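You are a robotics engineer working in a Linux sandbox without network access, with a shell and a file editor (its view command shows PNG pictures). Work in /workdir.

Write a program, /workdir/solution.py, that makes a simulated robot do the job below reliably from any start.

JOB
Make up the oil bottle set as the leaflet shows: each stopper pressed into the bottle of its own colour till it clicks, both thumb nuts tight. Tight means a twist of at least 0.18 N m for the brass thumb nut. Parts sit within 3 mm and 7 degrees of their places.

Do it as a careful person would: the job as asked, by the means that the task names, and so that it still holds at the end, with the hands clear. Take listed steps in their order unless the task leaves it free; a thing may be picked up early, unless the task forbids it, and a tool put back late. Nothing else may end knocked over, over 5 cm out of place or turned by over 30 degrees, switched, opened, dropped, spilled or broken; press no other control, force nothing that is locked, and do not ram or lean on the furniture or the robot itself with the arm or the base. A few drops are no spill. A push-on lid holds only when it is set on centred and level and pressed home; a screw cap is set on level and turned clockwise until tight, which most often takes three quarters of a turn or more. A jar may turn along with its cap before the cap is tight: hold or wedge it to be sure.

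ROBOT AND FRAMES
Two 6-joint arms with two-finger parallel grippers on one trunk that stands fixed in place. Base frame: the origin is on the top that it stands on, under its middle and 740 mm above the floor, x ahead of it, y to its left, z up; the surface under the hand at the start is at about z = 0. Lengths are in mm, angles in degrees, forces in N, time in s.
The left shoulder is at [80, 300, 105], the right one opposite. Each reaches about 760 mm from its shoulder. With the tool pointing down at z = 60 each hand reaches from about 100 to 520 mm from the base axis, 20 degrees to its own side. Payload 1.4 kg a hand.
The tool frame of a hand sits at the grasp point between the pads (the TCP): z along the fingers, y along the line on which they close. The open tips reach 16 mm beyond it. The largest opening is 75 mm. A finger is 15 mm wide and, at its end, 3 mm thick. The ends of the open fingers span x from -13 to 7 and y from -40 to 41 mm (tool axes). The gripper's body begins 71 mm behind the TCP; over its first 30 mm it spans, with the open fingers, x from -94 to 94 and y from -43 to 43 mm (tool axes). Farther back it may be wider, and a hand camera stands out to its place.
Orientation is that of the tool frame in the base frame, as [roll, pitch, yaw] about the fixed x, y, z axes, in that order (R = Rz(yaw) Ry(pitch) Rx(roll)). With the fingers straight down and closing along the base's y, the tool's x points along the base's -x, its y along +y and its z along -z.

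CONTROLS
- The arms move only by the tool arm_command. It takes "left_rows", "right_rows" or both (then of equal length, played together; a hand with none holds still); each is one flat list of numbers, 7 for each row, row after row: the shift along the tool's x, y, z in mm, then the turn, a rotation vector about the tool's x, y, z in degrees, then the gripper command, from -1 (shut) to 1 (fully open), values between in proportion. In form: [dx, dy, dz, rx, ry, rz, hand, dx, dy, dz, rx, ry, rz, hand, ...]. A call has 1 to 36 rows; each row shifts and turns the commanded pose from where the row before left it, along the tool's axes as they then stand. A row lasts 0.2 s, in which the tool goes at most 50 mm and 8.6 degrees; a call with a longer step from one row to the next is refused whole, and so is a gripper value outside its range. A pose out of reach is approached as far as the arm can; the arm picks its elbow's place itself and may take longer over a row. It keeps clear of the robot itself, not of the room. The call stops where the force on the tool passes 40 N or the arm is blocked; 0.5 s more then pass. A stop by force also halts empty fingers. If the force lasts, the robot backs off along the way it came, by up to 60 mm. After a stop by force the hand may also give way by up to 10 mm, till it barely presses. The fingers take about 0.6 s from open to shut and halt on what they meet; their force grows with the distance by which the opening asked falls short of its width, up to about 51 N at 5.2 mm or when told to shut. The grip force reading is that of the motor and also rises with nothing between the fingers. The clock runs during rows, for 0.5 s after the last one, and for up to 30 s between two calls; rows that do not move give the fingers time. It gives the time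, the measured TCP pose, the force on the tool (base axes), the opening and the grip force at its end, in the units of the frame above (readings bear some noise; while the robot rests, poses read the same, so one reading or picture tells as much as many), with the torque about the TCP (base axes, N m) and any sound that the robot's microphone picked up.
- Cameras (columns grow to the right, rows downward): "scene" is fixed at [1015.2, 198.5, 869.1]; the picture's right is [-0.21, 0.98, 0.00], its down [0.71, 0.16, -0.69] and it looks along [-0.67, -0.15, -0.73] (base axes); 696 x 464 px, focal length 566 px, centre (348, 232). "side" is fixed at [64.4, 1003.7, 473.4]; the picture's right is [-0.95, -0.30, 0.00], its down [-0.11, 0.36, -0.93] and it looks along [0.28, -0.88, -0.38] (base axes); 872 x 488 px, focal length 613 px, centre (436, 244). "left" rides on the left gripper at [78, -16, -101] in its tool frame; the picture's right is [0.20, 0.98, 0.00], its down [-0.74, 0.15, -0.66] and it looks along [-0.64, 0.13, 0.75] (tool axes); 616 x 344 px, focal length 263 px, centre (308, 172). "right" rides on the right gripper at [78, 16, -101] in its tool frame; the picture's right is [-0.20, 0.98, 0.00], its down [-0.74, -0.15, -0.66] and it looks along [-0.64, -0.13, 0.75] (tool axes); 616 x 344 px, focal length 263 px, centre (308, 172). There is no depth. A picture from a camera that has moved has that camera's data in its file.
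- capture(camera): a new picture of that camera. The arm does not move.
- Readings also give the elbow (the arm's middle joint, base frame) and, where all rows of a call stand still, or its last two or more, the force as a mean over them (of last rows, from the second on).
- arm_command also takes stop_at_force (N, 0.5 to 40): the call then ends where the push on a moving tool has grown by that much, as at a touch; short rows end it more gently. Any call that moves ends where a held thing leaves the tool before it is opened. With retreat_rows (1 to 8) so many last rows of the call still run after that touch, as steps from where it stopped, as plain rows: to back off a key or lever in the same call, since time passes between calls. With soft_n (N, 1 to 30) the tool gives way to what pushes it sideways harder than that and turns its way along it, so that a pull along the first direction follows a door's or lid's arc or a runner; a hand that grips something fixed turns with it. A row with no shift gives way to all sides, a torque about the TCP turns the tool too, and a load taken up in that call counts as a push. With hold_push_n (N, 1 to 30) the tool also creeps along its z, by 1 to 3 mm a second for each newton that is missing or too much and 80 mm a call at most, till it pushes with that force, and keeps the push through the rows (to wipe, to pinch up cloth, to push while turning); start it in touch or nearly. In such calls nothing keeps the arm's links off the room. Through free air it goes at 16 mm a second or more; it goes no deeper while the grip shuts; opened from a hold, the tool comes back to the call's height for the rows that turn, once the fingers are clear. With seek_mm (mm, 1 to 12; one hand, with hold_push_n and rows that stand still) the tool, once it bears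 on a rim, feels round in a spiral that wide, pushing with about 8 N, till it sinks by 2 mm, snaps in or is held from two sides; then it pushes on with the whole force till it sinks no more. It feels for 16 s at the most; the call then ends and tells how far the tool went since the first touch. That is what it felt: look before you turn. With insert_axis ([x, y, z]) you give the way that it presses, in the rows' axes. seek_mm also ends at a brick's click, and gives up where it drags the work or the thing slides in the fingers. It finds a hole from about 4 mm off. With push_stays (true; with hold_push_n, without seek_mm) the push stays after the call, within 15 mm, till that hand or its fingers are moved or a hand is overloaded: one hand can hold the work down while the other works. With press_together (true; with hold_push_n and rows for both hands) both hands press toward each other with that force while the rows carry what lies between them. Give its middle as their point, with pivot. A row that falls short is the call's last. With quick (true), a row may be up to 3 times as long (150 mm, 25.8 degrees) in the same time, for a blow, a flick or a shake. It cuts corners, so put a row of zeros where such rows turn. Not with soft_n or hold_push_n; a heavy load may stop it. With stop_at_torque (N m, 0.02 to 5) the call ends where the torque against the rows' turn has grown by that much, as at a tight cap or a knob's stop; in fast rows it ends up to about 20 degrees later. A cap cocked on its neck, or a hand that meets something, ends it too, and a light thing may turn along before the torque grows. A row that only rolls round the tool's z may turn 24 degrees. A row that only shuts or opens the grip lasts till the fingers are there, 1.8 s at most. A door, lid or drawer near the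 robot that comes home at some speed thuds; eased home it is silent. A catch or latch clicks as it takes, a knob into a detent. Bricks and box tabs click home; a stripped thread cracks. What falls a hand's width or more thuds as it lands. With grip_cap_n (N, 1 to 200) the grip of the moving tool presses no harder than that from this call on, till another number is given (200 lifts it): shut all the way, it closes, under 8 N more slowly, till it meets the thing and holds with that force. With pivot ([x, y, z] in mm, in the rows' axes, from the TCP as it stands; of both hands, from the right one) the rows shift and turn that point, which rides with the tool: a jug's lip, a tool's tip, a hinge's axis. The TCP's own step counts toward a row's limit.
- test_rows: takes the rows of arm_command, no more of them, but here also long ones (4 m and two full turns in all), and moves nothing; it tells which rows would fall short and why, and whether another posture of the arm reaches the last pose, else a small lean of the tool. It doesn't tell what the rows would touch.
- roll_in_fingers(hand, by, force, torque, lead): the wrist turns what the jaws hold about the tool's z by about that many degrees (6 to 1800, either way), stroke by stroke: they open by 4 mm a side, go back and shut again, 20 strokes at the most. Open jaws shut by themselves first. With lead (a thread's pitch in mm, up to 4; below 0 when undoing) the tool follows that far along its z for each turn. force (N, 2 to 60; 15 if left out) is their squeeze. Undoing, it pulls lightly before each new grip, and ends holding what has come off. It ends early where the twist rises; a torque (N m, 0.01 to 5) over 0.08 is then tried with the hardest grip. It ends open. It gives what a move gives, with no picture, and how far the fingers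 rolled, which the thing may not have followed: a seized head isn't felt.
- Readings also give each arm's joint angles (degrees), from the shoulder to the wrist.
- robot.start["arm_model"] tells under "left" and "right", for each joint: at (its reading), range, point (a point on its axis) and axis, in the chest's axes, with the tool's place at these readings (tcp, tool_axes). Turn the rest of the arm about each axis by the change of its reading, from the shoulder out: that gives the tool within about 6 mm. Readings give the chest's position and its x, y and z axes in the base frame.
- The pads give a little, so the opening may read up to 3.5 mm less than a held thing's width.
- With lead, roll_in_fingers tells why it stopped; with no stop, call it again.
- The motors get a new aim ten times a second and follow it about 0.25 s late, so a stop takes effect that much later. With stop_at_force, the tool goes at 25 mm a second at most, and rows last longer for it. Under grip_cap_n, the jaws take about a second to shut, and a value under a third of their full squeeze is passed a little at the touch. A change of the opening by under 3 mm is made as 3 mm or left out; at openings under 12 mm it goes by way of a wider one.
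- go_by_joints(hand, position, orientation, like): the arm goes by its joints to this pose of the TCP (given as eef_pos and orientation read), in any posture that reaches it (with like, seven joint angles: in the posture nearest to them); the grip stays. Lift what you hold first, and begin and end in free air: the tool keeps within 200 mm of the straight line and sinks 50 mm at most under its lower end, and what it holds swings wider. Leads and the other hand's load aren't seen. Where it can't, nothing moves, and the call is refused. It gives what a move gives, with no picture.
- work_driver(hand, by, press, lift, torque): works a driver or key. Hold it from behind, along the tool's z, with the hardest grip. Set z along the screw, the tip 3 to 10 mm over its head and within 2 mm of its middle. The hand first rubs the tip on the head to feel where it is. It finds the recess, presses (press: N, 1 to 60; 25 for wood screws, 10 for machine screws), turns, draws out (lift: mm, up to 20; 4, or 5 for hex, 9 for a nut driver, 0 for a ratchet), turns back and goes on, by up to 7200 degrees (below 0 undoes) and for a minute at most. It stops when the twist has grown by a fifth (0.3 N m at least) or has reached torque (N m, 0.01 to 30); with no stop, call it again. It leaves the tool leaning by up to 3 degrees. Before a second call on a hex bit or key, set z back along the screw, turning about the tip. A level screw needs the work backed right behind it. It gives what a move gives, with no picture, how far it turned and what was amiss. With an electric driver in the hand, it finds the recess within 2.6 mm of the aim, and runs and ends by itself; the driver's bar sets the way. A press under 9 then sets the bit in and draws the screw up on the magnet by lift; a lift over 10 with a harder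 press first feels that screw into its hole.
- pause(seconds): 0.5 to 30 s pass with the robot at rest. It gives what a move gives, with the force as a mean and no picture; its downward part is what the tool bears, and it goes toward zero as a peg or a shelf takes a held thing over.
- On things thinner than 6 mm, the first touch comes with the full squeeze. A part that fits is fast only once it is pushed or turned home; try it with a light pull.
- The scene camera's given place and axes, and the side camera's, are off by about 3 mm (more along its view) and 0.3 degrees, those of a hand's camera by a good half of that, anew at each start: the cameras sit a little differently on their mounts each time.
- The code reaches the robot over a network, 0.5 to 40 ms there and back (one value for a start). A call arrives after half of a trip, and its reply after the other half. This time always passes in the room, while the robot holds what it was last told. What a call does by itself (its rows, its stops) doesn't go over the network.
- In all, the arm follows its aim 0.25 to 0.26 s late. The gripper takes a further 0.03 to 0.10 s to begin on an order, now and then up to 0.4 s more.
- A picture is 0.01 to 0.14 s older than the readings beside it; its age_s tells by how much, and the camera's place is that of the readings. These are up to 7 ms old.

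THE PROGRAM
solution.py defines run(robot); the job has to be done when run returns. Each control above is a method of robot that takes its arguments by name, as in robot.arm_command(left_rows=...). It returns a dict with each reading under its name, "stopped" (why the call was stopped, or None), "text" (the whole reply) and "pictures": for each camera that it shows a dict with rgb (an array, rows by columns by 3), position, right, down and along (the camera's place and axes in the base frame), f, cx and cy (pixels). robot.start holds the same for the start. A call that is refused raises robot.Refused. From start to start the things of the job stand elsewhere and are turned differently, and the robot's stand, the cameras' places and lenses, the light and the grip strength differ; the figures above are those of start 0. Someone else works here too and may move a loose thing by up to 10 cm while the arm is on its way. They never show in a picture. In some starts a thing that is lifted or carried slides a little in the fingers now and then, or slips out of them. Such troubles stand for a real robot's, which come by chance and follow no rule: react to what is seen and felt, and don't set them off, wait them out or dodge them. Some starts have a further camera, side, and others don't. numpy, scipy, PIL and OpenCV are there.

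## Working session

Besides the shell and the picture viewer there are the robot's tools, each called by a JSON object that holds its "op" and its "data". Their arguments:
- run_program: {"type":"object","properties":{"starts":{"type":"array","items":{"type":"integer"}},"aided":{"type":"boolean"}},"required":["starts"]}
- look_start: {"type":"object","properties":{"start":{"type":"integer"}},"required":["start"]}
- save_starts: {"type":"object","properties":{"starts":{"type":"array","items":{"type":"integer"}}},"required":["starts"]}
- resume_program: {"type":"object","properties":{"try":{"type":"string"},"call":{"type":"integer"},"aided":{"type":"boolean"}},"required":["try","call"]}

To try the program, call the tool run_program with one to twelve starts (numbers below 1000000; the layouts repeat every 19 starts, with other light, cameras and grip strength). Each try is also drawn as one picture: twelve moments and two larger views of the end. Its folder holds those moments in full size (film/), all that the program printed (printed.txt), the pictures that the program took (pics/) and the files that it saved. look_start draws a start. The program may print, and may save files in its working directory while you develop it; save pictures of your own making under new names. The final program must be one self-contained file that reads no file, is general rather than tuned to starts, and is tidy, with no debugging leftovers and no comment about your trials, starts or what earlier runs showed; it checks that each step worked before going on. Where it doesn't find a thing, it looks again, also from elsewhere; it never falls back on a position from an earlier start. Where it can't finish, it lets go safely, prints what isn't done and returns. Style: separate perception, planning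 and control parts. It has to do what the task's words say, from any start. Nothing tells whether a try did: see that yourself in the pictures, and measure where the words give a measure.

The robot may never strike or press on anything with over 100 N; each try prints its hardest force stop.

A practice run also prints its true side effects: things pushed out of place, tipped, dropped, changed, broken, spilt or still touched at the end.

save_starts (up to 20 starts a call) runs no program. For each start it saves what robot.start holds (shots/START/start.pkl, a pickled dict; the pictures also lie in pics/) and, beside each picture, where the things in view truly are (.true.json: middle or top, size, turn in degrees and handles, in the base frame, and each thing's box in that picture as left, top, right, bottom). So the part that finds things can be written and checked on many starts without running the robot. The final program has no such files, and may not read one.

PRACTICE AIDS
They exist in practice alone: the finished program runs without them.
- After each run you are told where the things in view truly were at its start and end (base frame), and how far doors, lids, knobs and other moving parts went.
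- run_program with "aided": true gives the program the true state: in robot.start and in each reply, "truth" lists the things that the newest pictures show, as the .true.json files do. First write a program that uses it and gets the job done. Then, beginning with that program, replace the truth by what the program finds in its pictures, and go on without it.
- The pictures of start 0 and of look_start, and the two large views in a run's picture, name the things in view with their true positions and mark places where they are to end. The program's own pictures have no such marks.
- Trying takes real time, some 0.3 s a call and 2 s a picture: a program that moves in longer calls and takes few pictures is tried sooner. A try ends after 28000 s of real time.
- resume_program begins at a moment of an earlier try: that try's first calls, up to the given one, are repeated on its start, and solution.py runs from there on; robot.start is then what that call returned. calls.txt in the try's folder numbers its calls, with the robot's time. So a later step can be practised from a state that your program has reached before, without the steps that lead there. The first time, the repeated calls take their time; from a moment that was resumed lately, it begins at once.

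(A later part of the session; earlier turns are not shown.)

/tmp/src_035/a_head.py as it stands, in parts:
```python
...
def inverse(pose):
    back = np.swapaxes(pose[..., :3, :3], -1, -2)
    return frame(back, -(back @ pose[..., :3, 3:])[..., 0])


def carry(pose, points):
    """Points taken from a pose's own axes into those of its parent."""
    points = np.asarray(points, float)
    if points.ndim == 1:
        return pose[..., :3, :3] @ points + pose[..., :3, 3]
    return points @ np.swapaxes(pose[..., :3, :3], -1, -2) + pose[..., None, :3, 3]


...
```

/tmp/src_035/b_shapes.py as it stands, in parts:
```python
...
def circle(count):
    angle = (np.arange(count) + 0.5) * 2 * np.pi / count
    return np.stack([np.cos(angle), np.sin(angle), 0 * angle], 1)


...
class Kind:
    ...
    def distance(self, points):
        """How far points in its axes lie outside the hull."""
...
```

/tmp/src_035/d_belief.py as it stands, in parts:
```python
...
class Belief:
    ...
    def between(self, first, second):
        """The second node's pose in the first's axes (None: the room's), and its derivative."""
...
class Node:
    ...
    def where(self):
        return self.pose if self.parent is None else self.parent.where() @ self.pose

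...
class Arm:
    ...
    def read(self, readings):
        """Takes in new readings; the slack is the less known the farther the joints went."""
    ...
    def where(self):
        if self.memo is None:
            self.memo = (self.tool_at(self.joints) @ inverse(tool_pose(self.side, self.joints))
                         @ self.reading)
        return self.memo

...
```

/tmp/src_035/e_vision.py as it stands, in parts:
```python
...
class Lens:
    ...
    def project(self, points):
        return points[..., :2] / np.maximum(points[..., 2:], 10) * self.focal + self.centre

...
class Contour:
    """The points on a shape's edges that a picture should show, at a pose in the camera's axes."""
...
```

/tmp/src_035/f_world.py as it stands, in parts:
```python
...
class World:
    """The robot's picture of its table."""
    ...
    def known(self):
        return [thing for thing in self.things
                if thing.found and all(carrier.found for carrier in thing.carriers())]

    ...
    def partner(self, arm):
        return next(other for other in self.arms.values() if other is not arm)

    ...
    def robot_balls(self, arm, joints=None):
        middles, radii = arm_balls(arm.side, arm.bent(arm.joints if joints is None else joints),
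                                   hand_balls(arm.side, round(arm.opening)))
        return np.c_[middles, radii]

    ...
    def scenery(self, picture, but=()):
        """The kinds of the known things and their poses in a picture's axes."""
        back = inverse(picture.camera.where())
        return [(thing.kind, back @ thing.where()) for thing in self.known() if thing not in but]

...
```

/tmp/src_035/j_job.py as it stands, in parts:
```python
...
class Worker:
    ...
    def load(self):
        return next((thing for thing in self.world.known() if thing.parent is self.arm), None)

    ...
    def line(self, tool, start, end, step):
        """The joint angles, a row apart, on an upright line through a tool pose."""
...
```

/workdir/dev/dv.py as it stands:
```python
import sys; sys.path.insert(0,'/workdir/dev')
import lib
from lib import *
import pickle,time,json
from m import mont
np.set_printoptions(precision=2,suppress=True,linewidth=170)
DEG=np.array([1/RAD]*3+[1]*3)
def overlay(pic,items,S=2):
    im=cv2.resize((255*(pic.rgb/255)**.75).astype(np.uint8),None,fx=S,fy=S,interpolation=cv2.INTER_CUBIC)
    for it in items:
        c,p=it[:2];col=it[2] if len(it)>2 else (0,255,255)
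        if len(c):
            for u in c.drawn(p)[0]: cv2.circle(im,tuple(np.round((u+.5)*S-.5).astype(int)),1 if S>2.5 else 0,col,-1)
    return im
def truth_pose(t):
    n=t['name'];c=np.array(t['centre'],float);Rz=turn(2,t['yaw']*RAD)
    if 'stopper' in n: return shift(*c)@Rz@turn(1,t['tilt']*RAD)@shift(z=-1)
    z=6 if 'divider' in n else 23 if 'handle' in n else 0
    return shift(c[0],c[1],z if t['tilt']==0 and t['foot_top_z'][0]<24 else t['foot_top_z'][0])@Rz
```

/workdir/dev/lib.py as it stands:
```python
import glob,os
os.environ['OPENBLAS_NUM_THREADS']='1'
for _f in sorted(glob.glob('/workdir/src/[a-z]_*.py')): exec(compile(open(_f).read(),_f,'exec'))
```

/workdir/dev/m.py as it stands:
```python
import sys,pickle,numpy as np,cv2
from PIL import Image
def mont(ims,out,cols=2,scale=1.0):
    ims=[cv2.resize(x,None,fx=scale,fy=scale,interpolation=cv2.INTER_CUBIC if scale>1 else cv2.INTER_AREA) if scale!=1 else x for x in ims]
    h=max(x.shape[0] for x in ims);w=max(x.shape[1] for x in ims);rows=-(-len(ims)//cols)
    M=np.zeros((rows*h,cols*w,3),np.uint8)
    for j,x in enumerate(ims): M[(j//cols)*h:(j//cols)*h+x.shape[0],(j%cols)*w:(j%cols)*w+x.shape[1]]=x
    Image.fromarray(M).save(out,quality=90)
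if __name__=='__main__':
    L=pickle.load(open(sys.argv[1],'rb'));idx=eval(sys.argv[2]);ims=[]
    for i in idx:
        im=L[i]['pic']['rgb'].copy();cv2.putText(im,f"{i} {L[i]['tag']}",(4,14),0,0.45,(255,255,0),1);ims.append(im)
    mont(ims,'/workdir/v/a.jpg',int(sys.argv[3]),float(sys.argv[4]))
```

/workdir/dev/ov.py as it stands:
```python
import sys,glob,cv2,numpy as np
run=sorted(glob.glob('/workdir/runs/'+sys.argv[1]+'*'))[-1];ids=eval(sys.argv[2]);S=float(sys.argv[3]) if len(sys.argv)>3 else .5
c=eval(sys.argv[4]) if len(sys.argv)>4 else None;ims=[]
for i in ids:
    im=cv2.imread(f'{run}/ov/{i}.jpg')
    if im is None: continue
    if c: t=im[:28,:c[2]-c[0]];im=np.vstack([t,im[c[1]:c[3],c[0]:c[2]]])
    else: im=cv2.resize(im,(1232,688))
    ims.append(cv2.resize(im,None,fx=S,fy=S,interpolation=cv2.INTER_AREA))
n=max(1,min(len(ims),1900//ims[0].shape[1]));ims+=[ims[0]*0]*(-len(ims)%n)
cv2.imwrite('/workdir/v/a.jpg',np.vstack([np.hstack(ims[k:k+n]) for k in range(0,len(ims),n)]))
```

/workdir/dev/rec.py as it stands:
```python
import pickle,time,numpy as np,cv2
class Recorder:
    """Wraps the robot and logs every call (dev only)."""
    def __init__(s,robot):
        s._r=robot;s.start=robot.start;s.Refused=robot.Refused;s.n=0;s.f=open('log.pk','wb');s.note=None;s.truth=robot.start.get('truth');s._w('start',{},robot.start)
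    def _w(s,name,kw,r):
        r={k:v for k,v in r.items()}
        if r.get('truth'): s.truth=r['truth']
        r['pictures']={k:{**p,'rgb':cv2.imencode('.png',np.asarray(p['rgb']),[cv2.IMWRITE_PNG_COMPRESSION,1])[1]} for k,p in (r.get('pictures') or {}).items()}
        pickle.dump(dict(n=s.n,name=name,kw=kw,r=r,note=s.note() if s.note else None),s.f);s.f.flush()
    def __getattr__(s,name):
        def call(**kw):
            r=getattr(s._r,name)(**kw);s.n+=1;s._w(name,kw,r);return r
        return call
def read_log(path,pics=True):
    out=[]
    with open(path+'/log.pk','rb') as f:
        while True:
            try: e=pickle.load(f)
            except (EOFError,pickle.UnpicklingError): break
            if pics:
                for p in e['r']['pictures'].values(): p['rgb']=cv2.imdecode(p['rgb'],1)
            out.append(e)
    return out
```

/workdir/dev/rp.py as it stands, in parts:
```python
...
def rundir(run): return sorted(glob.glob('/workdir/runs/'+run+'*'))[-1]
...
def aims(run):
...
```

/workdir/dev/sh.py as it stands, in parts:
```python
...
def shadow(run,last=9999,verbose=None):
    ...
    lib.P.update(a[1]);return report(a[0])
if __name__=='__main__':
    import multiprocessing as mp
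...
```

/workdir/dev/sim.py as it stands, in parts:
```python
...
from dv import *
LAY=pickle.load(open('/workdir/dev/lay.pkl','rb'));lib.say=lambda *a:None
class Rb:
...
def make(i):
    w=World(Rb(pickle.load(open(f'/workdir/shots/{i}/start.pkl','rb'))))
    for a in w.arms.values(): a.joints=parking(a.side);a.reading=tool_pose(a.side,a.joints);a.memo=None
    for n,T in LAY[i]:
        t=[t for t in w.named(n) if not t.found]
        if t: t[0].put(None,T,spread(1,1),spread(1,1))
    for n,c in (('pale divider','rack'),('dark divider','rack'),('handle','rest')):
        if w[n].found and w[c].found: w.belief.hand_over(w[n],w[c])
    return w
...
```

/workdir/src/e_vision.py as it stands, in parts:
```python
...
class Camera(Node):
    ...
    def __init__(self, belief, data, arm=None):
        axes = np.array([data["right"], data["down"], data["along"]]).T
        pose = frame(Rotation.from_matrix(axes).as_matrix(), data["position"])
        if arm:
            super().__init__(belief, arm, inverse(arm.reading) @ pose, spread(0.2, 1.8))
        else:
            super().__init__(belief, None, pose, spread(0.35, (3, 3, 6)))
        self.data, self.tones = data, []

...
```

```bash
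cd /workdir && awk '/== white stopper/{f=1} f' runs/035_start27/say.txt | head -60 | cut -c1-170; cat dev/th.py
```

```text
1018 #578 p274 == white stopper left 21.5 to None [430.0 0.0 13.3] hold [-0.0 -120.0 -0.0 -4.7 0.0 4.1]
1024 #587 p277 gripped white stopper opening 25.4
1030 #591 p279    miss [-0.2 1.0 -0.2 -38.8 -0.1 -2.9] F [1.1 -0.9 0.0]
1033 #593 p280    miss [-0.0 -0.2 0.0 -0.2 0.2 1.3] F [0.1 -0.6 -0.4]
1033 #593 p280   down 0.2
1043 #600 p282 == white stopper right 7.8 to white bottle [0.0 0.0 128.0] hold [5.5 -41.8 14.3 -4.6 -1.2 11.8]
1049 #608 p285 gripped white stopper opening 25.4
1071 #619 p291    miss [0.4 -0.2 0.2 -0.1 1.0 41.2] F [0.3 0.7 -0.2]
1076 #623 p293    miss [0.1 -0.1 0.2 -0.3 0.4 19.8] F [0.4 -0.5 0.0]
1080 #624 p293   gate 16 0 height 14.9
1084 #628 p295    miss [-0.1 0.1 -0.3 0.6 -0.3 19.0] F [0.5 0.9 -0.1]
1089 #629 p295   gate 16 1 height 14.9
1093 #633 p297    miss [-0.2 0.5 0.0 0.1 -0.3 19.9] F [-0.3 0.6 0.4]
1097 #634 p297   gate 16 2 height 12.2
1102 #638 p299    miss [0.0 0.3 0.2 0.6 -0.0 20.1] F [0.8 0.0 -0.6]
1106 #639 p299   gate 16 3 height 15.9
1110 #643 p301    miss [-0.0 0.5 0.1 -0.4 0.5 19.7] F [0.6 0.2 0.2]
1114 #644 p301   gate 16 4 height 13.7
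1119 #648 p303    miss [0.0 0.4 -0.2 0.3 -0.1 20.6] F [-1.0 -0.4 -0.4]
1125 #651 p305    miss [-0.1 -0.8 -0.3 2.7 -1.8 9.2] F [-0.1 0.1 -0.1]
1125 #651 p305   gate 16 5 height 9.2
1130 #654 p307    miss [1.3 -1.8 -0.1 4.1 0.8 9.3] F [-0.6 -1.6 3.9]
1130 #654 p307   down 9.3
1130 #654 p307 SETBACK the white stopper doesn't come to rest in its place
1155 #668 p316    miss [0.3 0.5 -0.3 1.4 -0.1 37.9] F [0.0 0.2 0.6]
1160 #672 p318    miss [0.0 0.3 -0.1 0.1 0.1 19.1] F [0.3 0.4 -0.4]
1166 #675 p320    miss [0.2 -2.0 0.1 2.2 -0.0 11.4] F [0.0 -0.5 -1.4]
1166 #675 p320   gate 16 0 height 11.4
1171 #678 p322    miss [0.0 -2.6 0.5 4.4 2.8 9.4] F [-0.4 -0.8 2.2]
1171 #678 p322   down 9.4
1171 #678 p322 SETBACK the white stopper doesn't come to rest in its place
1195 #692 p331    miss [0.3 0.2 0.1 0.2 1.3 40.6] F [-0.1 1.2 0.2]
1201 #696 p333    miss [-0.0 0.2 -0.1 0.1 -0.2 19.0] F [0.1 1.0 -0.4]
1206 #699 p335    miss [0.4 -1.1 -0.1 2.9 0.4 10.2] F [0.6 0.0 2.2]
1206 #699 p335   gate 16 0 height 10.2
1211 #702 p337    miss [1.7 -1.9 0.1 3.5 -1.3 10.0] F [0.2 -1.9 3.9]
1211 #702 p337   down 10.0
1211 #702 p337 SETBACK the white stopper doesn't come to rest in its place
1236 #716 p346    miss [-0.1 -0.6 0.2 0.3 0.0 42.5] F [-1.6 -2.0 -0.6]
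1240 #720 p348    miss [0.2 0.0 0.3 0.5 0.1 20.5] F [-0.1 -0.9 0.0]
1247 #723 p350    miss [0.2 -0.7 1.2 0.9 -0.3 11.0] F [0.3 0.2 0.0]
1247 #723 p350   gate 16 0 height 11.0
1252 #726 p352    miss [0.1 -2.6 0.4 4.8 0.9 8.8] F [-1.1 -0.6 2.8]
1252 #726 p352   down 8.8
1252 #726 p352 SETBACK the white stopper doesn't come to rest in its place
1281 #741 p361    miss [-0.2 -0.2 -0.4 1.0 -1.0 39.8] F [0.1 1.2 0.2]
1285 #745 p363    miss [0.1 0.1 0.0 -0.2 0.0 18.9] F [0.6 -0.2 -1.1]
1290 #748 p365    miss [-0.1 -0.7 0.3 2.3 0.3 10.7] F [-0.6 -0.4 0.8]
1290 #748 p365   gate 16 0 height 10.7
1295 #751 p367    miss [0.1 -2.7 0.8 6.0 1.5 8.7] F [-1.4 -2.4 3.1]
1295 #751 p367   down 8.7
1295 #751 p367 SETBACK the white stopper doesn't come to rest in its place
1320 #765 p376    miss [0.4 -0.2 0.0 0.5 3.3 43.7] F [0.1 -0.3 -0.3]
1325 #769 p378    miss [-0.1 -0.0 0.0 -0.5 0.2 19.2] F [0.2 -1.1 -0.3]
1330 #772 p380    miss [0.2 -0.7 -0.3 1.7 0.8 10.1] F [1.1 -2.4 -0.7]
1330 #772 p380   gate 16 0 height 10.1
1335 #775 p382    miss [1.4 -1.7 0.2 1.5 0.3 10.0] F [-1.2 -0.8 4.3]
1335 #775 p382   down 10.0
1335 #775 p382 SETBACK the white stopper doesn't come to rest in its place
1361 #790 p391    miss [-0.1 -0.2 0.4 -0.1 -0.4 40.8] F [-0.4 0.6 0.1]
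"""history of true poses: th.py RUN key [from to]"""
from rp import *
L=read_log(rundir(sys.argv[1]),False);last=None;p=0;a,b=(int(sys.argv[3]),int(sys.argv[4])) if len(sys.argv)>3 else (0,1e9)
out=[]
for e in L:
    p+=e['name']=='capture'
    v=[(*map(int,t['centre']),int(t['yaw']),t['tilt']) for t in e['r'].get('truth') or [] if sys.argv[2] in t['name']]
    if v and (last is None or len(v)!=len(last) or np.abs(np.array(v)-np.array(last)).max()>1) and a<=e['n']<=b: out.append('#%d p%d %s'%(e['n'],p,' '.join(str(x).replace(' ','') for x in v)));last=v
print(' | '.join(out))
```

```bash
cd /workdir && python dev/th.py 035_start27 "white oil"; python dev/th.py 035_start27 "white stopper"; awk '/== white bottle/{f=1} f' runs/035_start27/say.txt | head -14 | cut -c1-170; python dev/ov.py 035_start27 "[286,287,288,289,290,291,292,293]" 0.38
```

```text
#0 p0 (206,-210,64,179,0) | #273 p130 (206,-211,112,179,0) | #275 p131 (177,5,175,-112,19) | #277 p132 (228,34,151,-90,0) | #283 p136 (229,35,131,-90,0) | #284 p136 (228,33,130,-90,0) | #287 p138 (228,34,118,-90,0) | #290 p140 (228,35,113,-90,0) | #291 p140 (229,35,100,-90,0) | #294 p142 (228,36,74,-90,0) | #496 p237 (227,34,74,-90,0) | #676 p320 (229,34,75,-90,2) | #679 p322 (229,33,74,-90,0) | #721 p348 (229,33,74,-92,0) | #724 p350 (230,35,75,-91,2) | #727 p352 (230,32,74,-91,0) | #749 p365 (230,35,75,-91,2) | #752 p367 (228,33,74,-90,0) | #802 p397 (240,30,99,-89,22)
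#0 p0 (568,325,14,59,93) | #588 p277 (567,324,52,53,94) | #590 p278 (434,2,53,-19,97) | #592 p279 (434,-1,15,-15,95) | #595 p280 (437,2,14,25,93) | #596 p280 (432,-1,14,-86,93) | #608 p285 (432,-1,14,-88,93) | #609 p285 (431,0,55,-85,93) | #665 p313 (228,35,177,-101,25) | #669 p316 (228,32,158,-101,24) | #673 p318 (227,36,149,-101,23) | #676 p320 (229,40,148,-101,22) | #679 p322 (228,40,213,-101,22) | #685 p326 (163,13,168,-105,39) | #691 p330 (231,35,179,-176,25) | #693 p331 (230,34,159,-176,25) | #694 p331 (230,33,157,-176,25) | #697 p333 (233,34,148,-176,24) | #703 p337 (235,34,215,-175,23) | #713 p343 (229,35,180,-101,25) | #823 p410 (314,-199,12,66,69)
573 #264 p127 == white bottle right 2.5 to caddy [-29.5 -30.0 9.0] hold [-7.9 -29.3 -29.3 -1.6 0.9 115.2]
581 #272 p130 gripped white bottle opening 23.8
603 #282 p136    miss [0.0 -0.6 0.3 1.3 0.1 78.9] F [-1.5 -0.8 -2.4]
608 #286 p138    miss [0.1 0.1 0.1 -0.9 -0.2 57.6] F [-0.2 0.5 -1.7]
612 #289 p140    miss [0.0 -0.0 0.0 0.4 -0.4 45.6] F [-0.1 0.7 -1.9]
612 #289 p140   gate 54 0 height 45.6
617 #293 p142    miss [-0.2 -0.3 0.1 1.6 -1.0 26.4] F [-0.1 -1.5 -2.6]
617 #293 p142   gate 34 0 height 26.4
622 #296 p144    miss [-0.2 -0.8 0.1 3.4 -0.2 0.9] F [-1.2 -0.6 -1.1]
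622 #296 p144   down 0.9
635 #304 p147 == collar right 5.9 to black bottle [0.0 0.0 91.5] hold [0.0 -10.0 0.0 -2.4 0.0 15.2]
646 #315 p151 gripped collar opening 37.6
662 #325 p157    miss [-0.5 0.1 -0.1 0.7 -2.8 58.8] F [-0.3 -0.6 -0.9]
667 #329 p159    miss [0.3 0.0 -0.1 -0.0 0.5 40.9] F [-1.1 -0.2 -0.6]
```

View /workdir/v/a.jpg

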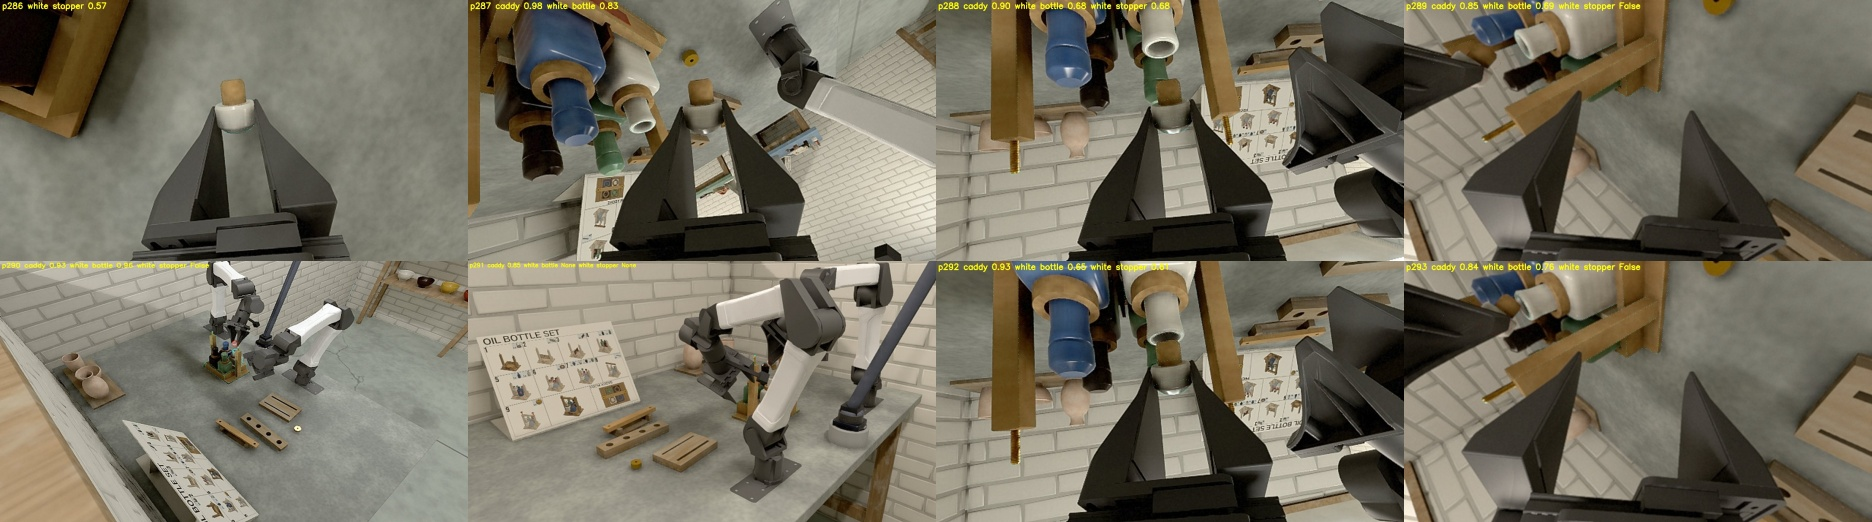

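```bash
cd /workdir && python dev/th.py 035_start21 "blue stopper"; awk '/== blue stopper/{f=1} f' runs/035_start21/say.txt | grep -v "miss" | head -30 | cut -c1-150;  python dev/ov.py 035_start21 "[283,285,286,287,288,289,290,318]" 0.38
```

```text
#378 p176 (353,496,14,131,93) | #712 p327 (472,13,13,74,93) | #726 p331 (470,13,54,70,92) | #728 p332 (181,-15,240,50,21) | #729 p332 (191,-32,189,48,15) | #733 p334 (206,-39,176,49,1)
1031 #595 p276 == blue stopper left 8.2 to blue bottle [0.0 0.0 128.0] hold [-81.7 0.0 160.4 -4.3 0.0 12.3]
1039 #605 p280 gripped blue stopper opening 26.2
1069 #622 p289   gate 16 0 height 16.2
1078 #627 p291   gate 16 1 height 16.7
1088 #632 p293   gate 16 2 height 16.5
1096 #637 p295   gate 16 3 height 17.9
1107 #642 p297   gate 16 4 height 17.2
1116 #647 p299   gate 16 5 height 18.4
1126 #652 p301   gate 16 6 height 19.1
1138 #657 p303   gate 16 7 height 13.4
1148 #662 p305   gate 16 8 height 19.9
1160 #667 p307   gate 16 9 height 19.8
1171 #672 p309   gate 16 10 height 13.3
1181 #677 p311   gate 16 11 height 19.9
1202 #688 p317   gate 16 12 height 20.3
1213 #693 p319   gate 16 13 height 20.5
1213 #693 p319 SETBACK the blue stopper doesn't go in
1241 #704 p325   down -0.2
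1259 #716 p328 == blue stopper left 9.5 to blue bottle [0.0 0.0 128.0] hold [-81.7 0.0 160.4 -4.3 0.0 12.3]
1266 #725 p331 gripped blue stopper opening 25.5
1295 #743 p341   gate 16 0 height 7.9
1299 #746 p343   down 3.5
1304 #747 p343   pressed 11 [] [210.0 -40.0 165.5] [0.2 -0.5 1.4]
1308 #748 p343 heard: snap
1308 #748 p343   pressed 15 ['snap'] [209.3 -40.0 164.3] [0.9 -0.7 0.5]
1320 #756 p346 == white stopper left 9.3 to white bottle [0.0 0.0 128.0] hold [-81.7 0.0 160.4 -4.3 0.0 12.3]
1329 #767 p350 gripped white stopper opening 25.8
1363 #786 p361   gate 16 0 height 8.1
1367 #789 p363   down 3.3
1372 #790 p363   pressed 11 [] [171.7 6.6 164.1] [0.7 -1.2 1.3]
```

View /workdir/v/a.jpg

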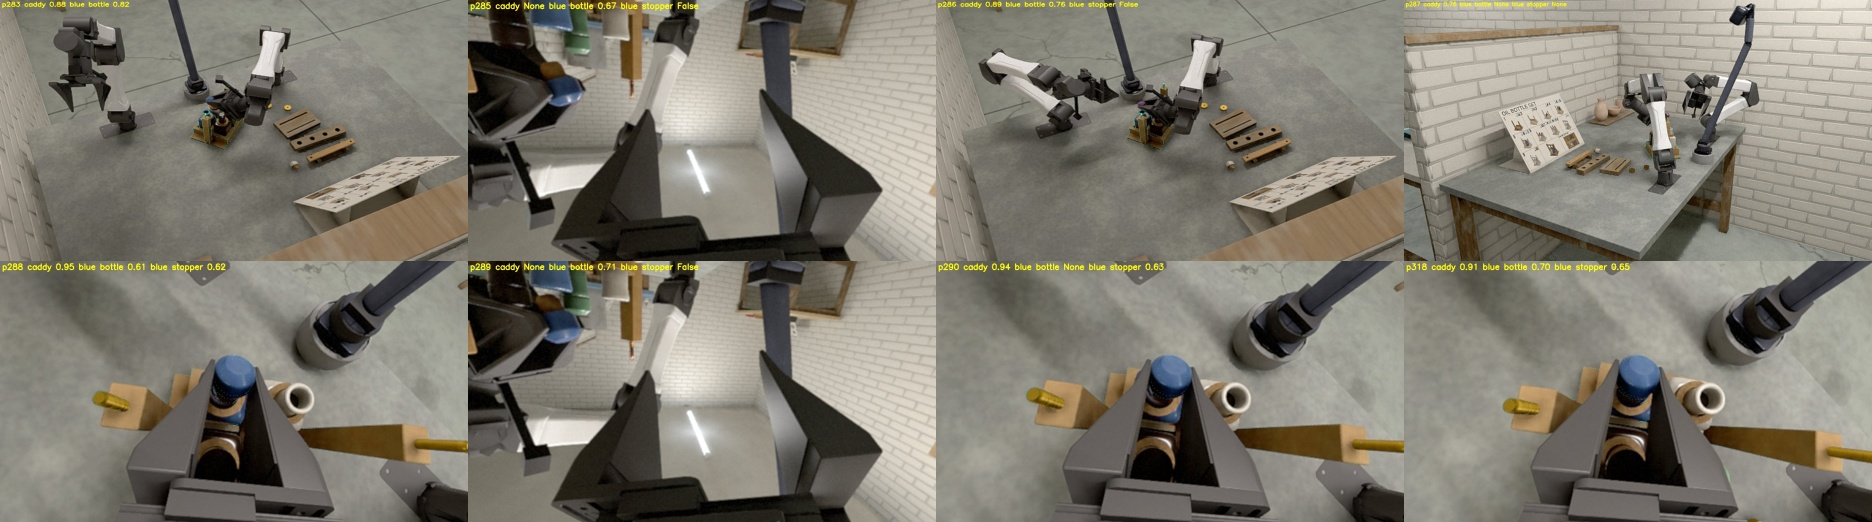

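```bash
cd /workdir && cat > dev/z2.py <<'EOF'
"""z2.py "RUN:pic:thing,..." : zoomed overlays from a passive replay with the present code"""
from sh import *
def zoom(w,t,half=45,Z=5,extra=()):
    p=w.picture;T=w.belief.between(p.camera,t)[0];it=[(Contour(p,t.kind.shape,T,w.scenery(p,[t])),T,(255,0,0))]+[(Contour(p,t.kind.shape,X,w.scenery(p,[t])),X,(0,255,0)) for X in extra]
    im=overlay(p,it,Z);u=(p.project(carry(T,t.kind.middle))*Z).astype(int);im=cv2.copyMakeBorder(im,*[half*Z]*4,0);u=np.clip(u,0,np.array(im.shape[1::-1])-2*half*Z)
    return im[u[1]:u[1]+2*half*Z,u[0]:u[0]+2*half*Z]
def one(spec):
    run,pics,name=spec.split(':');pics=[int(x) for x in pics.split('+')];ims=[];_l=dbg._look
    def look(s,*a,**k):
        r=_l(s,*a,**k)
        if s.pictures_taken in pics:
            c=[t for t in s.known() if t.name.startswith(name)];t=next((t for t in c if t in a),c[0]);im=zoom(s,t).copy()
            cv2.putText(im,'%s p%d %s %s'%(run[-2:],s.pictures_taken,a[0],[f and round(float(f.matched),2) for f in r]),(3,16),0,.5,(255,255,0),1);ims.append(im)
        return r
    World.look=look;shadow(run,max(pics));return ims
if __name__=='__main__':
    import multiprocessing as mp
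    with mp.Pool(2) as p: ims=sum(p.map(one,sys.argv[1].split(','),1),[])
    n=min(4,len(ims));ims+=[ims[0]*0]*(-len(ims)%n)
    cv2.imwrite('/workdir/v/a.jpg',np.vstack([np.hstack(ims[k:k+n]) for k in range(0,len(ims),n)])[...,::-1])
EOF
cd dev && time python z2.py "035_start21:279+281+285+288:blue s,035_start27:282+286+289+292:white s"
```

```text
real	0m26.197s
user	0m46.638s
sys	0m0.803s
```

View /workdir/v/a.jpg

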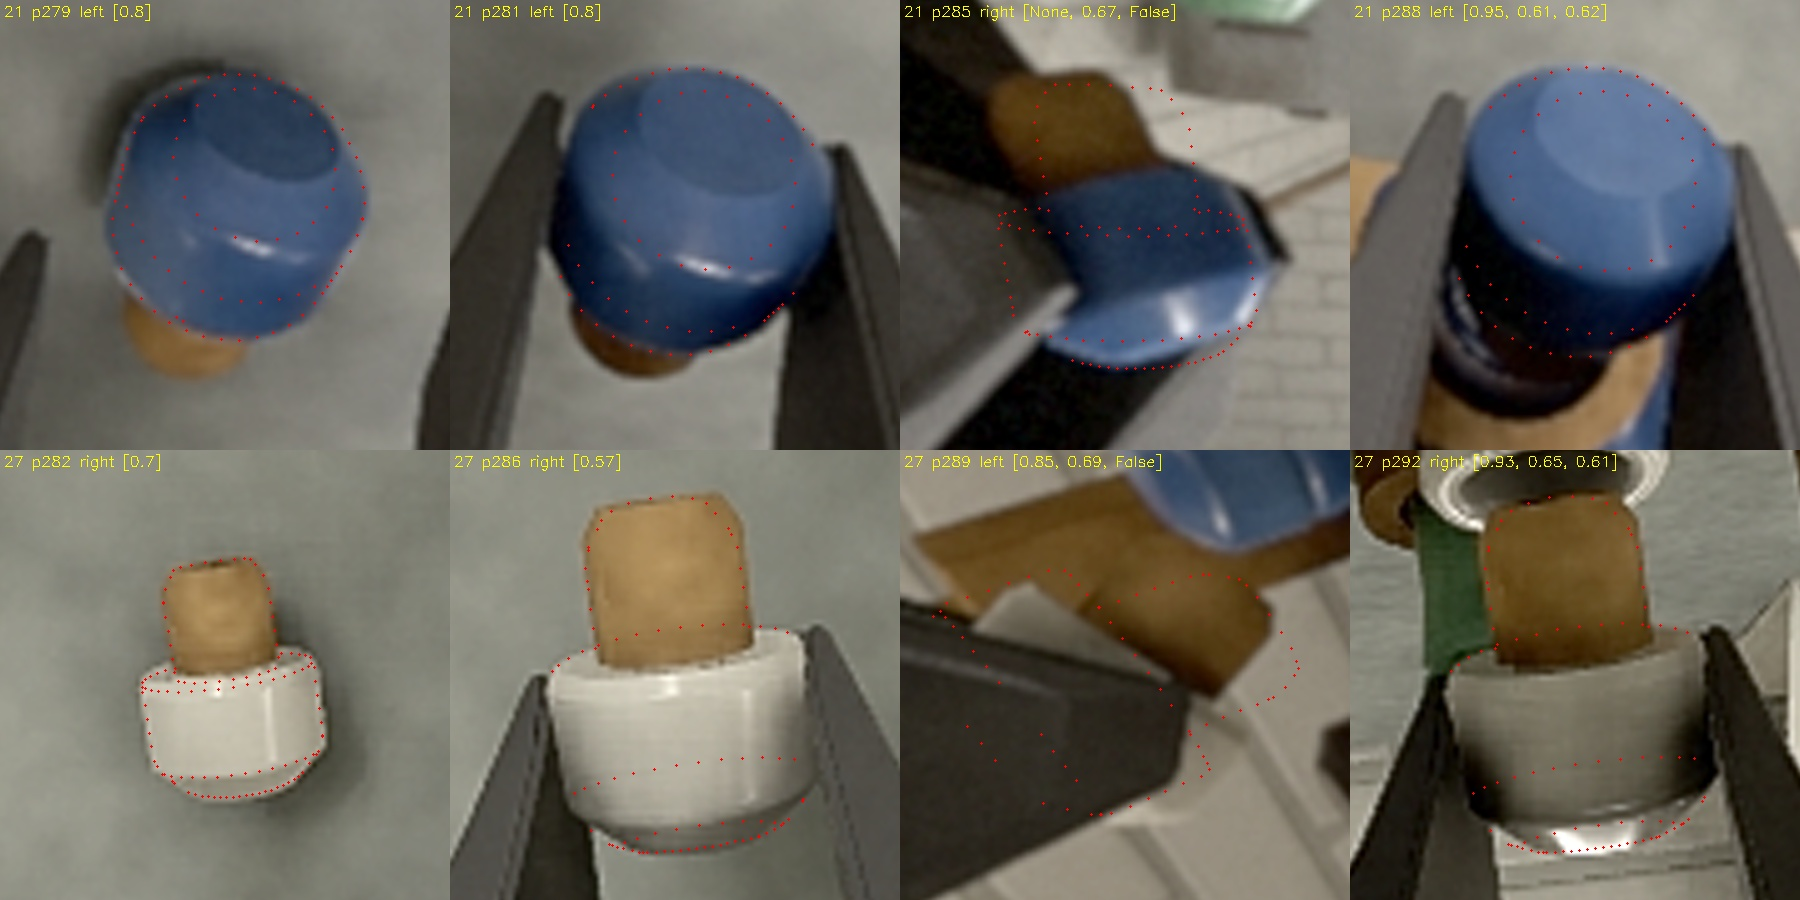

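```bash
cd /workdir && cat > /tmp/q.py <<'EOF'
import sys; sys.path.insert(0,'/workdir/dev')
from rp import *
import collections
C=collections.Counter()
for d in glob.glob('/workdir/shots/*'):
    s={}
    for f in glob.glob(d+'/**/*.true.json',recursive=True):
        j=json.load(open(f));j=j if isinstance(j,list) else j.get('things',j)
        for t in j:
            if 'stopper' in t['name']: s[t['name']]=t.get('tilt')
    C.update(s.values())
    if any(abs(v-93)>3 for v in s.values()): print(d,s)
print(len(glob.glob('/workdir/shots/*')),C)
for d in sorted(glob.glob('/workdir/runs/03[0-5]*')):
    try: L=read_log(d,False)
    except Exception: continue
    s=set()
    for e in L:
        for t in e['r'].get('truth') or []:
            if 'stopper' in t['name'] and t['centre'][2]<20 and abs(t['tilt']-93)>6: s.add((t['name'][:3],t['tilt']))
    print(d[-11:],s)
EOF
python /tmp/q.py
```

```text
/workdir/shots/3 {'green stopper': 69, 'black stopper': 93}
19 Counter({93: 39, 69: 1})
030_start11 {('gre', 69), ('whi', 69), ('sto', 0)}
031_start11 set()
032_start11 set()
033_start22 {('gre', 69)}
033_start24 set()
034_start19 set()
034_start20 set()
034_start21 {('bla', 64)}
034_start23 set()
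035_start21 set()
035_start25 set()
035_start26 set()
035_start27 {('whi', 69)}
```

```bash
cd /workdir && sed -n '/#33[0-9] /,/#37[0-9] /p' runs/035_start25/say.txt | head -12 | cut -c1-200; cat > /tmp/q.py <<'EOF'
import sys; sys.path.insert(0,'/workdir/dev')
from sh import *
A=aims('035_start25')
for n,h,Q,q,F,T,r in A:
    if 346<=n<=352: print(n,h,len(Q),'cmd end',(Q[-1]/RAD).round(),'now',(q/RAD).round(),r[h+'_eef_pos'],F,r['stopped'])
k,_=shadow('035_start25',161);w=k.world
n,h,Q,q,F,T,r=[a for a in A if a[0]>=348 and a[6]['stopped']][0]
arm=w.arms[h];w.read(r);b=w.robot_balls(arm);o=w.robot_balls(w.partner(arm))
print('to other',(cdist(b[:,:3],o[:,:3])-b[:,3:]-o[:,3]).min().round(),'mast',(cdist(b[:,:3],MAST[:,:3])-b[:,3:]-MAST[:,3]).min(1)[:LINK_COUNT].round())
print(b[:LINK_COUNT].round())
for t in w.known():
    d=t.kind.distance(carry(inverse(t.where()),b[:,:3]))-b[:,3]
    if d.min()<60: print(t.name,d.min().round(),d.argmin())
EOF
python /tmp/q.py; python dev/ov.py 035_start25 "[162,163,164]" 0.5
```

```text
686 #335 p156 == collar left 4.8 to black bottle [0.0 0.0 91.5] hold [-5.9 14.2 44.7 0.8 0.8 15.5]
693 #343 p159 gripped collar opening 38.8
706 #349 p161 stopped in row 17 (right hand): the arm was blocked (forearm on something outside); the commanded pose is now the measured one
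706 #350 p161 SETBACK the right arm was stopped in row 17 (right hand): the arm was blocked (forearm on something outside); the commanded pose is now the measured one
725 #363 p170    miss [-0.3 0.1 -0.7 -3.6 0.4 61.1] F [1.3 -0.7 0.5]
730 #367 p172    miss [-0.4 0.1 -0.5 -2.8 -0.7 41.5] F [-0.7 0.0 -0.4]
733 #370 p174    miss [-0.1 0.3 -0.1 -1.4 -0.5 41.2] F [-0.6 0.5 0.1]
346 left 19 cmd end [-35.   1.   4.  -5. -23.  76.] now [-35.   1.   5.  -6. -22.  75.] [217.6, 64.8, 192.6] [ 0.1  1.3 -0.9] None
348 left 9 cmd end [-34.   2.   4.  -7. -13.  96.] now [-34.   2.   4.  -7. -14.  96.] [252.0, 72.8, 177.0] [-0.1 -1.1  1.6] None
349 right 23 cmd end [ 70. -44.  56. -77.  -4. -38.] now [ 56. -45.  36. -55.  -3. -32.] [195.0, -69.2, 247.8] [ 0.2 -0.1 -1.2] stopped in row 17 (right hand): the arm was blocked (forearm on something outside); the commanded pose is now the measured one
to other 61.0 mast [209. 233. 260. 288. 314. 337. 360. 345. 315. 287. 259. 233. 208. 187. 168. 153. 150. 159.]
[[  57. -304.  130.   48.]
 [  42. -326.  156.   48.]
 [  27. -349.  183.   48.]
 [  11. -371.  210.   48.]
 [  -4. -394.  237.   48.]
 [ -19. -416.  264.   48.]
 [ -34. -439.  291.   48.]
 [ -26. -426.  324.   50.]
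 [  -6. -396.  358.   50.]
 [  17. -364.  364.   45.]
 [  37. -334.  369.   45.]
 [  57. -304.  374.   45.]
 [  77. -275.  379.   45.]
 [  98. -245.  384.   45.]
 [ 125. -205.  416.   40.]
 [ 147. -172.  396.   42.]
 [ 152. -165.  414.   42.]
 [ 135. -190.  352.   42.]]
```

View /workdir/v/a.jpg

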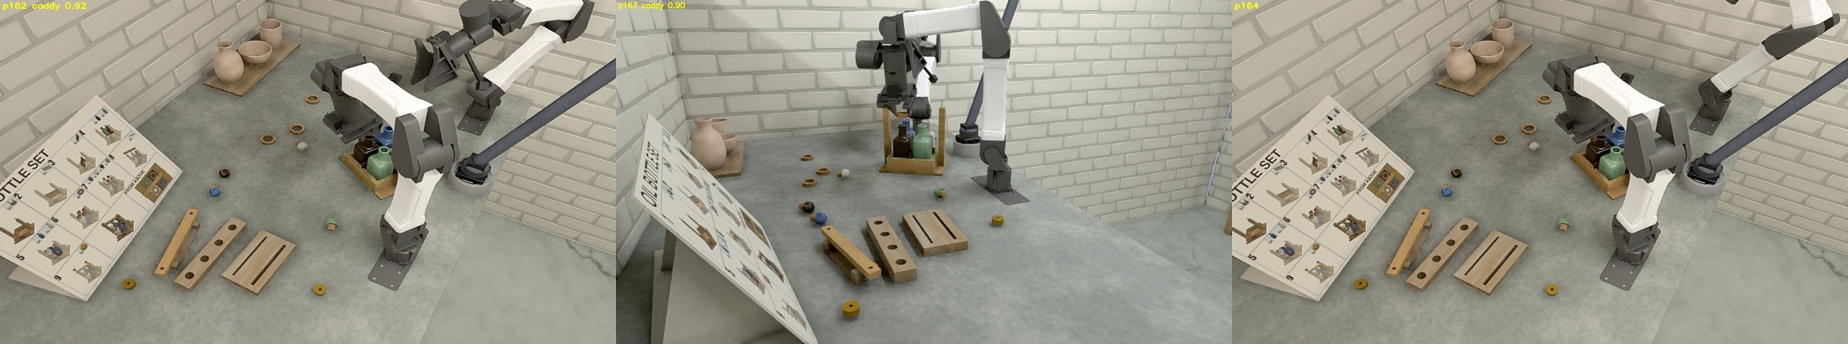

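```bash
cd /workdir && cat > /tmp/q.py <<'EOF'
import sys; sys.path.insert(0,'/workdir/dev')
from rp import *
L=read_log(rundir('035_start25'),False);P=[e['r']['pictures'] for e in L if e['name']=='capture'];ims=[]
for p in (P[161],P[162]):
    d=list(p.values())[0];im=cv2.resize(cv2.imdecode(d['rgb'],1)[...,::-1],None,fx=1.4,fy=1.4);R=np.array([d['right'],d['down'],d['along']])
    pr=lambda X:tuple((((R@(np.array(X)-d['position']))[:2]/(R@(np.array(X)-d['position']))[2]*d['f']+(d['cx'],d['cy']))*1.4).astype(int))
    for y in (-400,-500,-600,-700):
        cv2.line(im,pr((-200,y,0)),pr((600,y,0)),(0,255,255),1);cv2.putText(im,str(y),pr((150,y,0)),0,.4,(0,0,255))
    for x in (-200,-100,0): cv2.line(im,pr((x,-700,0)),pr((x,400,0)),(255,255,0),1)
    cv2.circle(im,pr((-34,-439,291)),5,(0,0,255),-1);ims.append(im[:640,:950])
cv2.imwrite('/workdir/v/a.jpg',np.hstack(ims))
EOF
python /tmp/q.py
```

```text
(no output)
```

View /workdir/v/a.jpg

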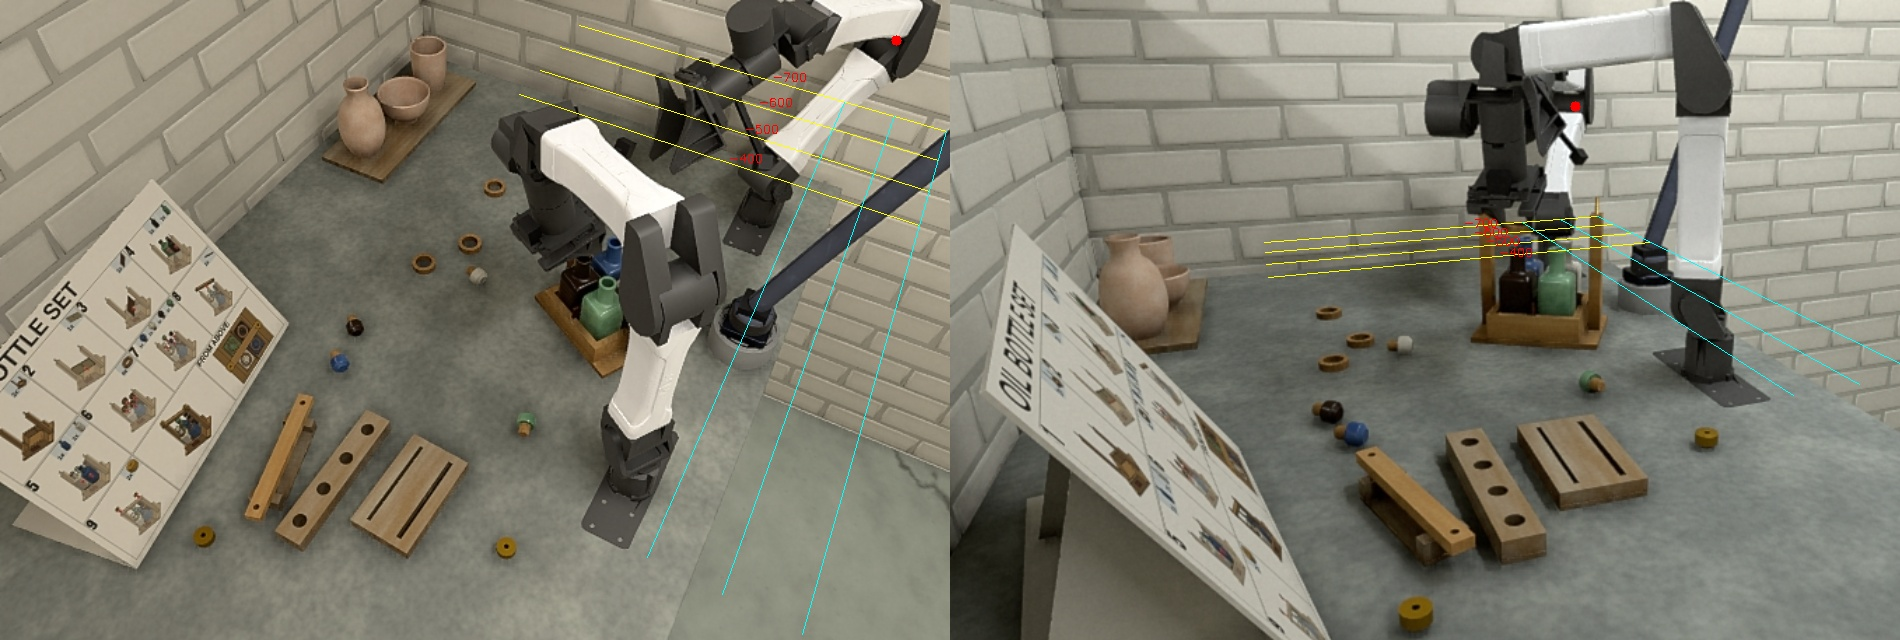

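```bash
cd /workdir && cat > /tmp/q.py <<'EOF'
import sys; sys.path.insert(0,'/workdir/dev')
from dv import *
LAY=pickle.load(open('/workdir/dev/lay.pkl','rb'));ims=[]
ys=np.arange(-1000,1000,5.);xs=np.arange(-300,950,5.)
for i in range(19):
    st=pickle.load(open(f'/workdir/shots/{i}/start.pkl','rb'));d=st['pictures']['scene'];R=np.array([d['right'],d['down'],d['along']])
    G=np.stack([*np.meshgrid(xs,ys,indexing='ij'),np.zeros((len(xs),len(ys)))],-1);C=(G-d['position'])@R.T;U=(C[...,:2]/np.maximum(C[...,2:],1)*d['f']+(d['cx'],d['cy'])).astype(np.float32)
    im=cv2.remap(np.asarray(d['rgb'])[...,::-1],U,None,1).copy()
    for y in (-800,-600,-400,400,600,800): cv2.line(im,((y+1000)//5,0),((y+1000)//5,12),(0,255,255),1);cv2.line(im,((y+1000)//5,230),((y+1000)//5,250),(0,255,255),1)
    P=np.array([T[:2,3] for n,T in LAY[i] if n!='leaflet']);lf=[T[:2,3] for n,T in LAY[i] if n=='leaflet'];c=[T[:2,3] for n,T in LAY[i] if n=='caddy'][0]
    lo=min(P[:,1].min(),-400)-130;hi=np.maximum(P.max(0),(580,600))+(70,150)
    cv2.rectangle(im,(int(lo+1000)//5,80//5),(int(hi[1]+1000)//5,int(hi[0]+300)//5),(0,0,255),1);cv2.putText(im,str(i),(5,30),0,.6,(0,255,0),2);ims.append(im)
    print(i,'caddy',c.round(),'y',P[:,1].min().round(),P[:,1].max().round(),'xmax',P[:,0].max().round(),'leaf',lf and lf[0].round(),'cam',np.round(d['position']))
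ims+=[ims[0]*0]
cv2.imwrite('/workdir/v/a.jpg',np.vstack([np.hstack(ims[k:k+5]) for k in range(0,20,5)]))
EOF
python /tmp/q.py
```

```text
0 caddy [474.  -5.] y -367.0 485.0 xmax 549.0 leaf [645. 302.] cam [1015.  198.  869.]
1 caddy [449.  47.] y -417.0 497.0 xmax 583.0 leaf [646. 280.] cam [959. 186. 964.]
2 caddy [248.  31.] y -474.0 498.0 xmax 522.0 leaf [630. 284.] cam [1228. -326. 1143.]
3 caddy [216. -40.] y -431.0 451.0 xmax 595.0 leaf [641. 261.] cam [ 826. -472.  897.]
4 caddy [320.  42.] y -381.0 519.0 xmax 558.0 leaf [557. 340.] cam [838. 136. 996.]
5 caddy [308.  50.] y -315.0 461.0 xmax 560.0 leaf [620. 398.] cam [1355.  280. 1608.]
6 caddy [396. 256.] y -128.0 652.0 xmax 548.0 leaf [] cam [  -9.  728. 1030.]
7 caddy [ 402. -244.] y -661.0 151.0 xmax 633.0 leaf [670.   3.] cam [ 34. 420. 871.]
8 caddy [379. 131.] y -339.0 558.0 xmax 565.0 leaf [649. 408.] cam [190. 838. 937.]
9 caddy [284.  49.] y -411.0 461.0 xmax 585.0 leaf [587. 347.] cam [ 952.  867. 1063.]
10 caddy [212. -52.] y -512.0 326.0 xmax 482.0 leaf [] cam [ 898. -413.  932.]
11 caddy [239.  10.] y -426.0 487.0 xmax 577.0 leaf [617. 398.] cam [126. 783. 946.]
12 caddy [ 556. -128.] y -412.0 407.0 xmax 556.0 leaf [622. 367.] cam [-723. 1083. 1232.]
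13 caddy [ 330. -150.] y -516.0 276.0 xmax 526.0 leaf [616.  33.] cam [1241. -461. 1521.]
14 caddy [311. -96.] y -578.0 602.0 xmax 496.0 leaf [559. 126.] cam [633. 445. 899.]
15 caddy [ 266. -168.] y -642.0 249.0 xmax 618.0 leaf [660.  44.] cam [ 884. -312.  982.]
16 caddy [328. -92.] y -469.0 354.0 xmax 546.0 leaf [608. 280.] cam [ 770.  831. 1135.]
17 caddy [ 260. -371.] y -553.0 223.0 xmax 587.0 leaf [637.  94.] cam [ 900. -429.  925.]
18 caddy [294.  13.] y -448.0 425.0 xmax 538.0 leaf [607. 277.] cam [1016.  356. 1265.]
```

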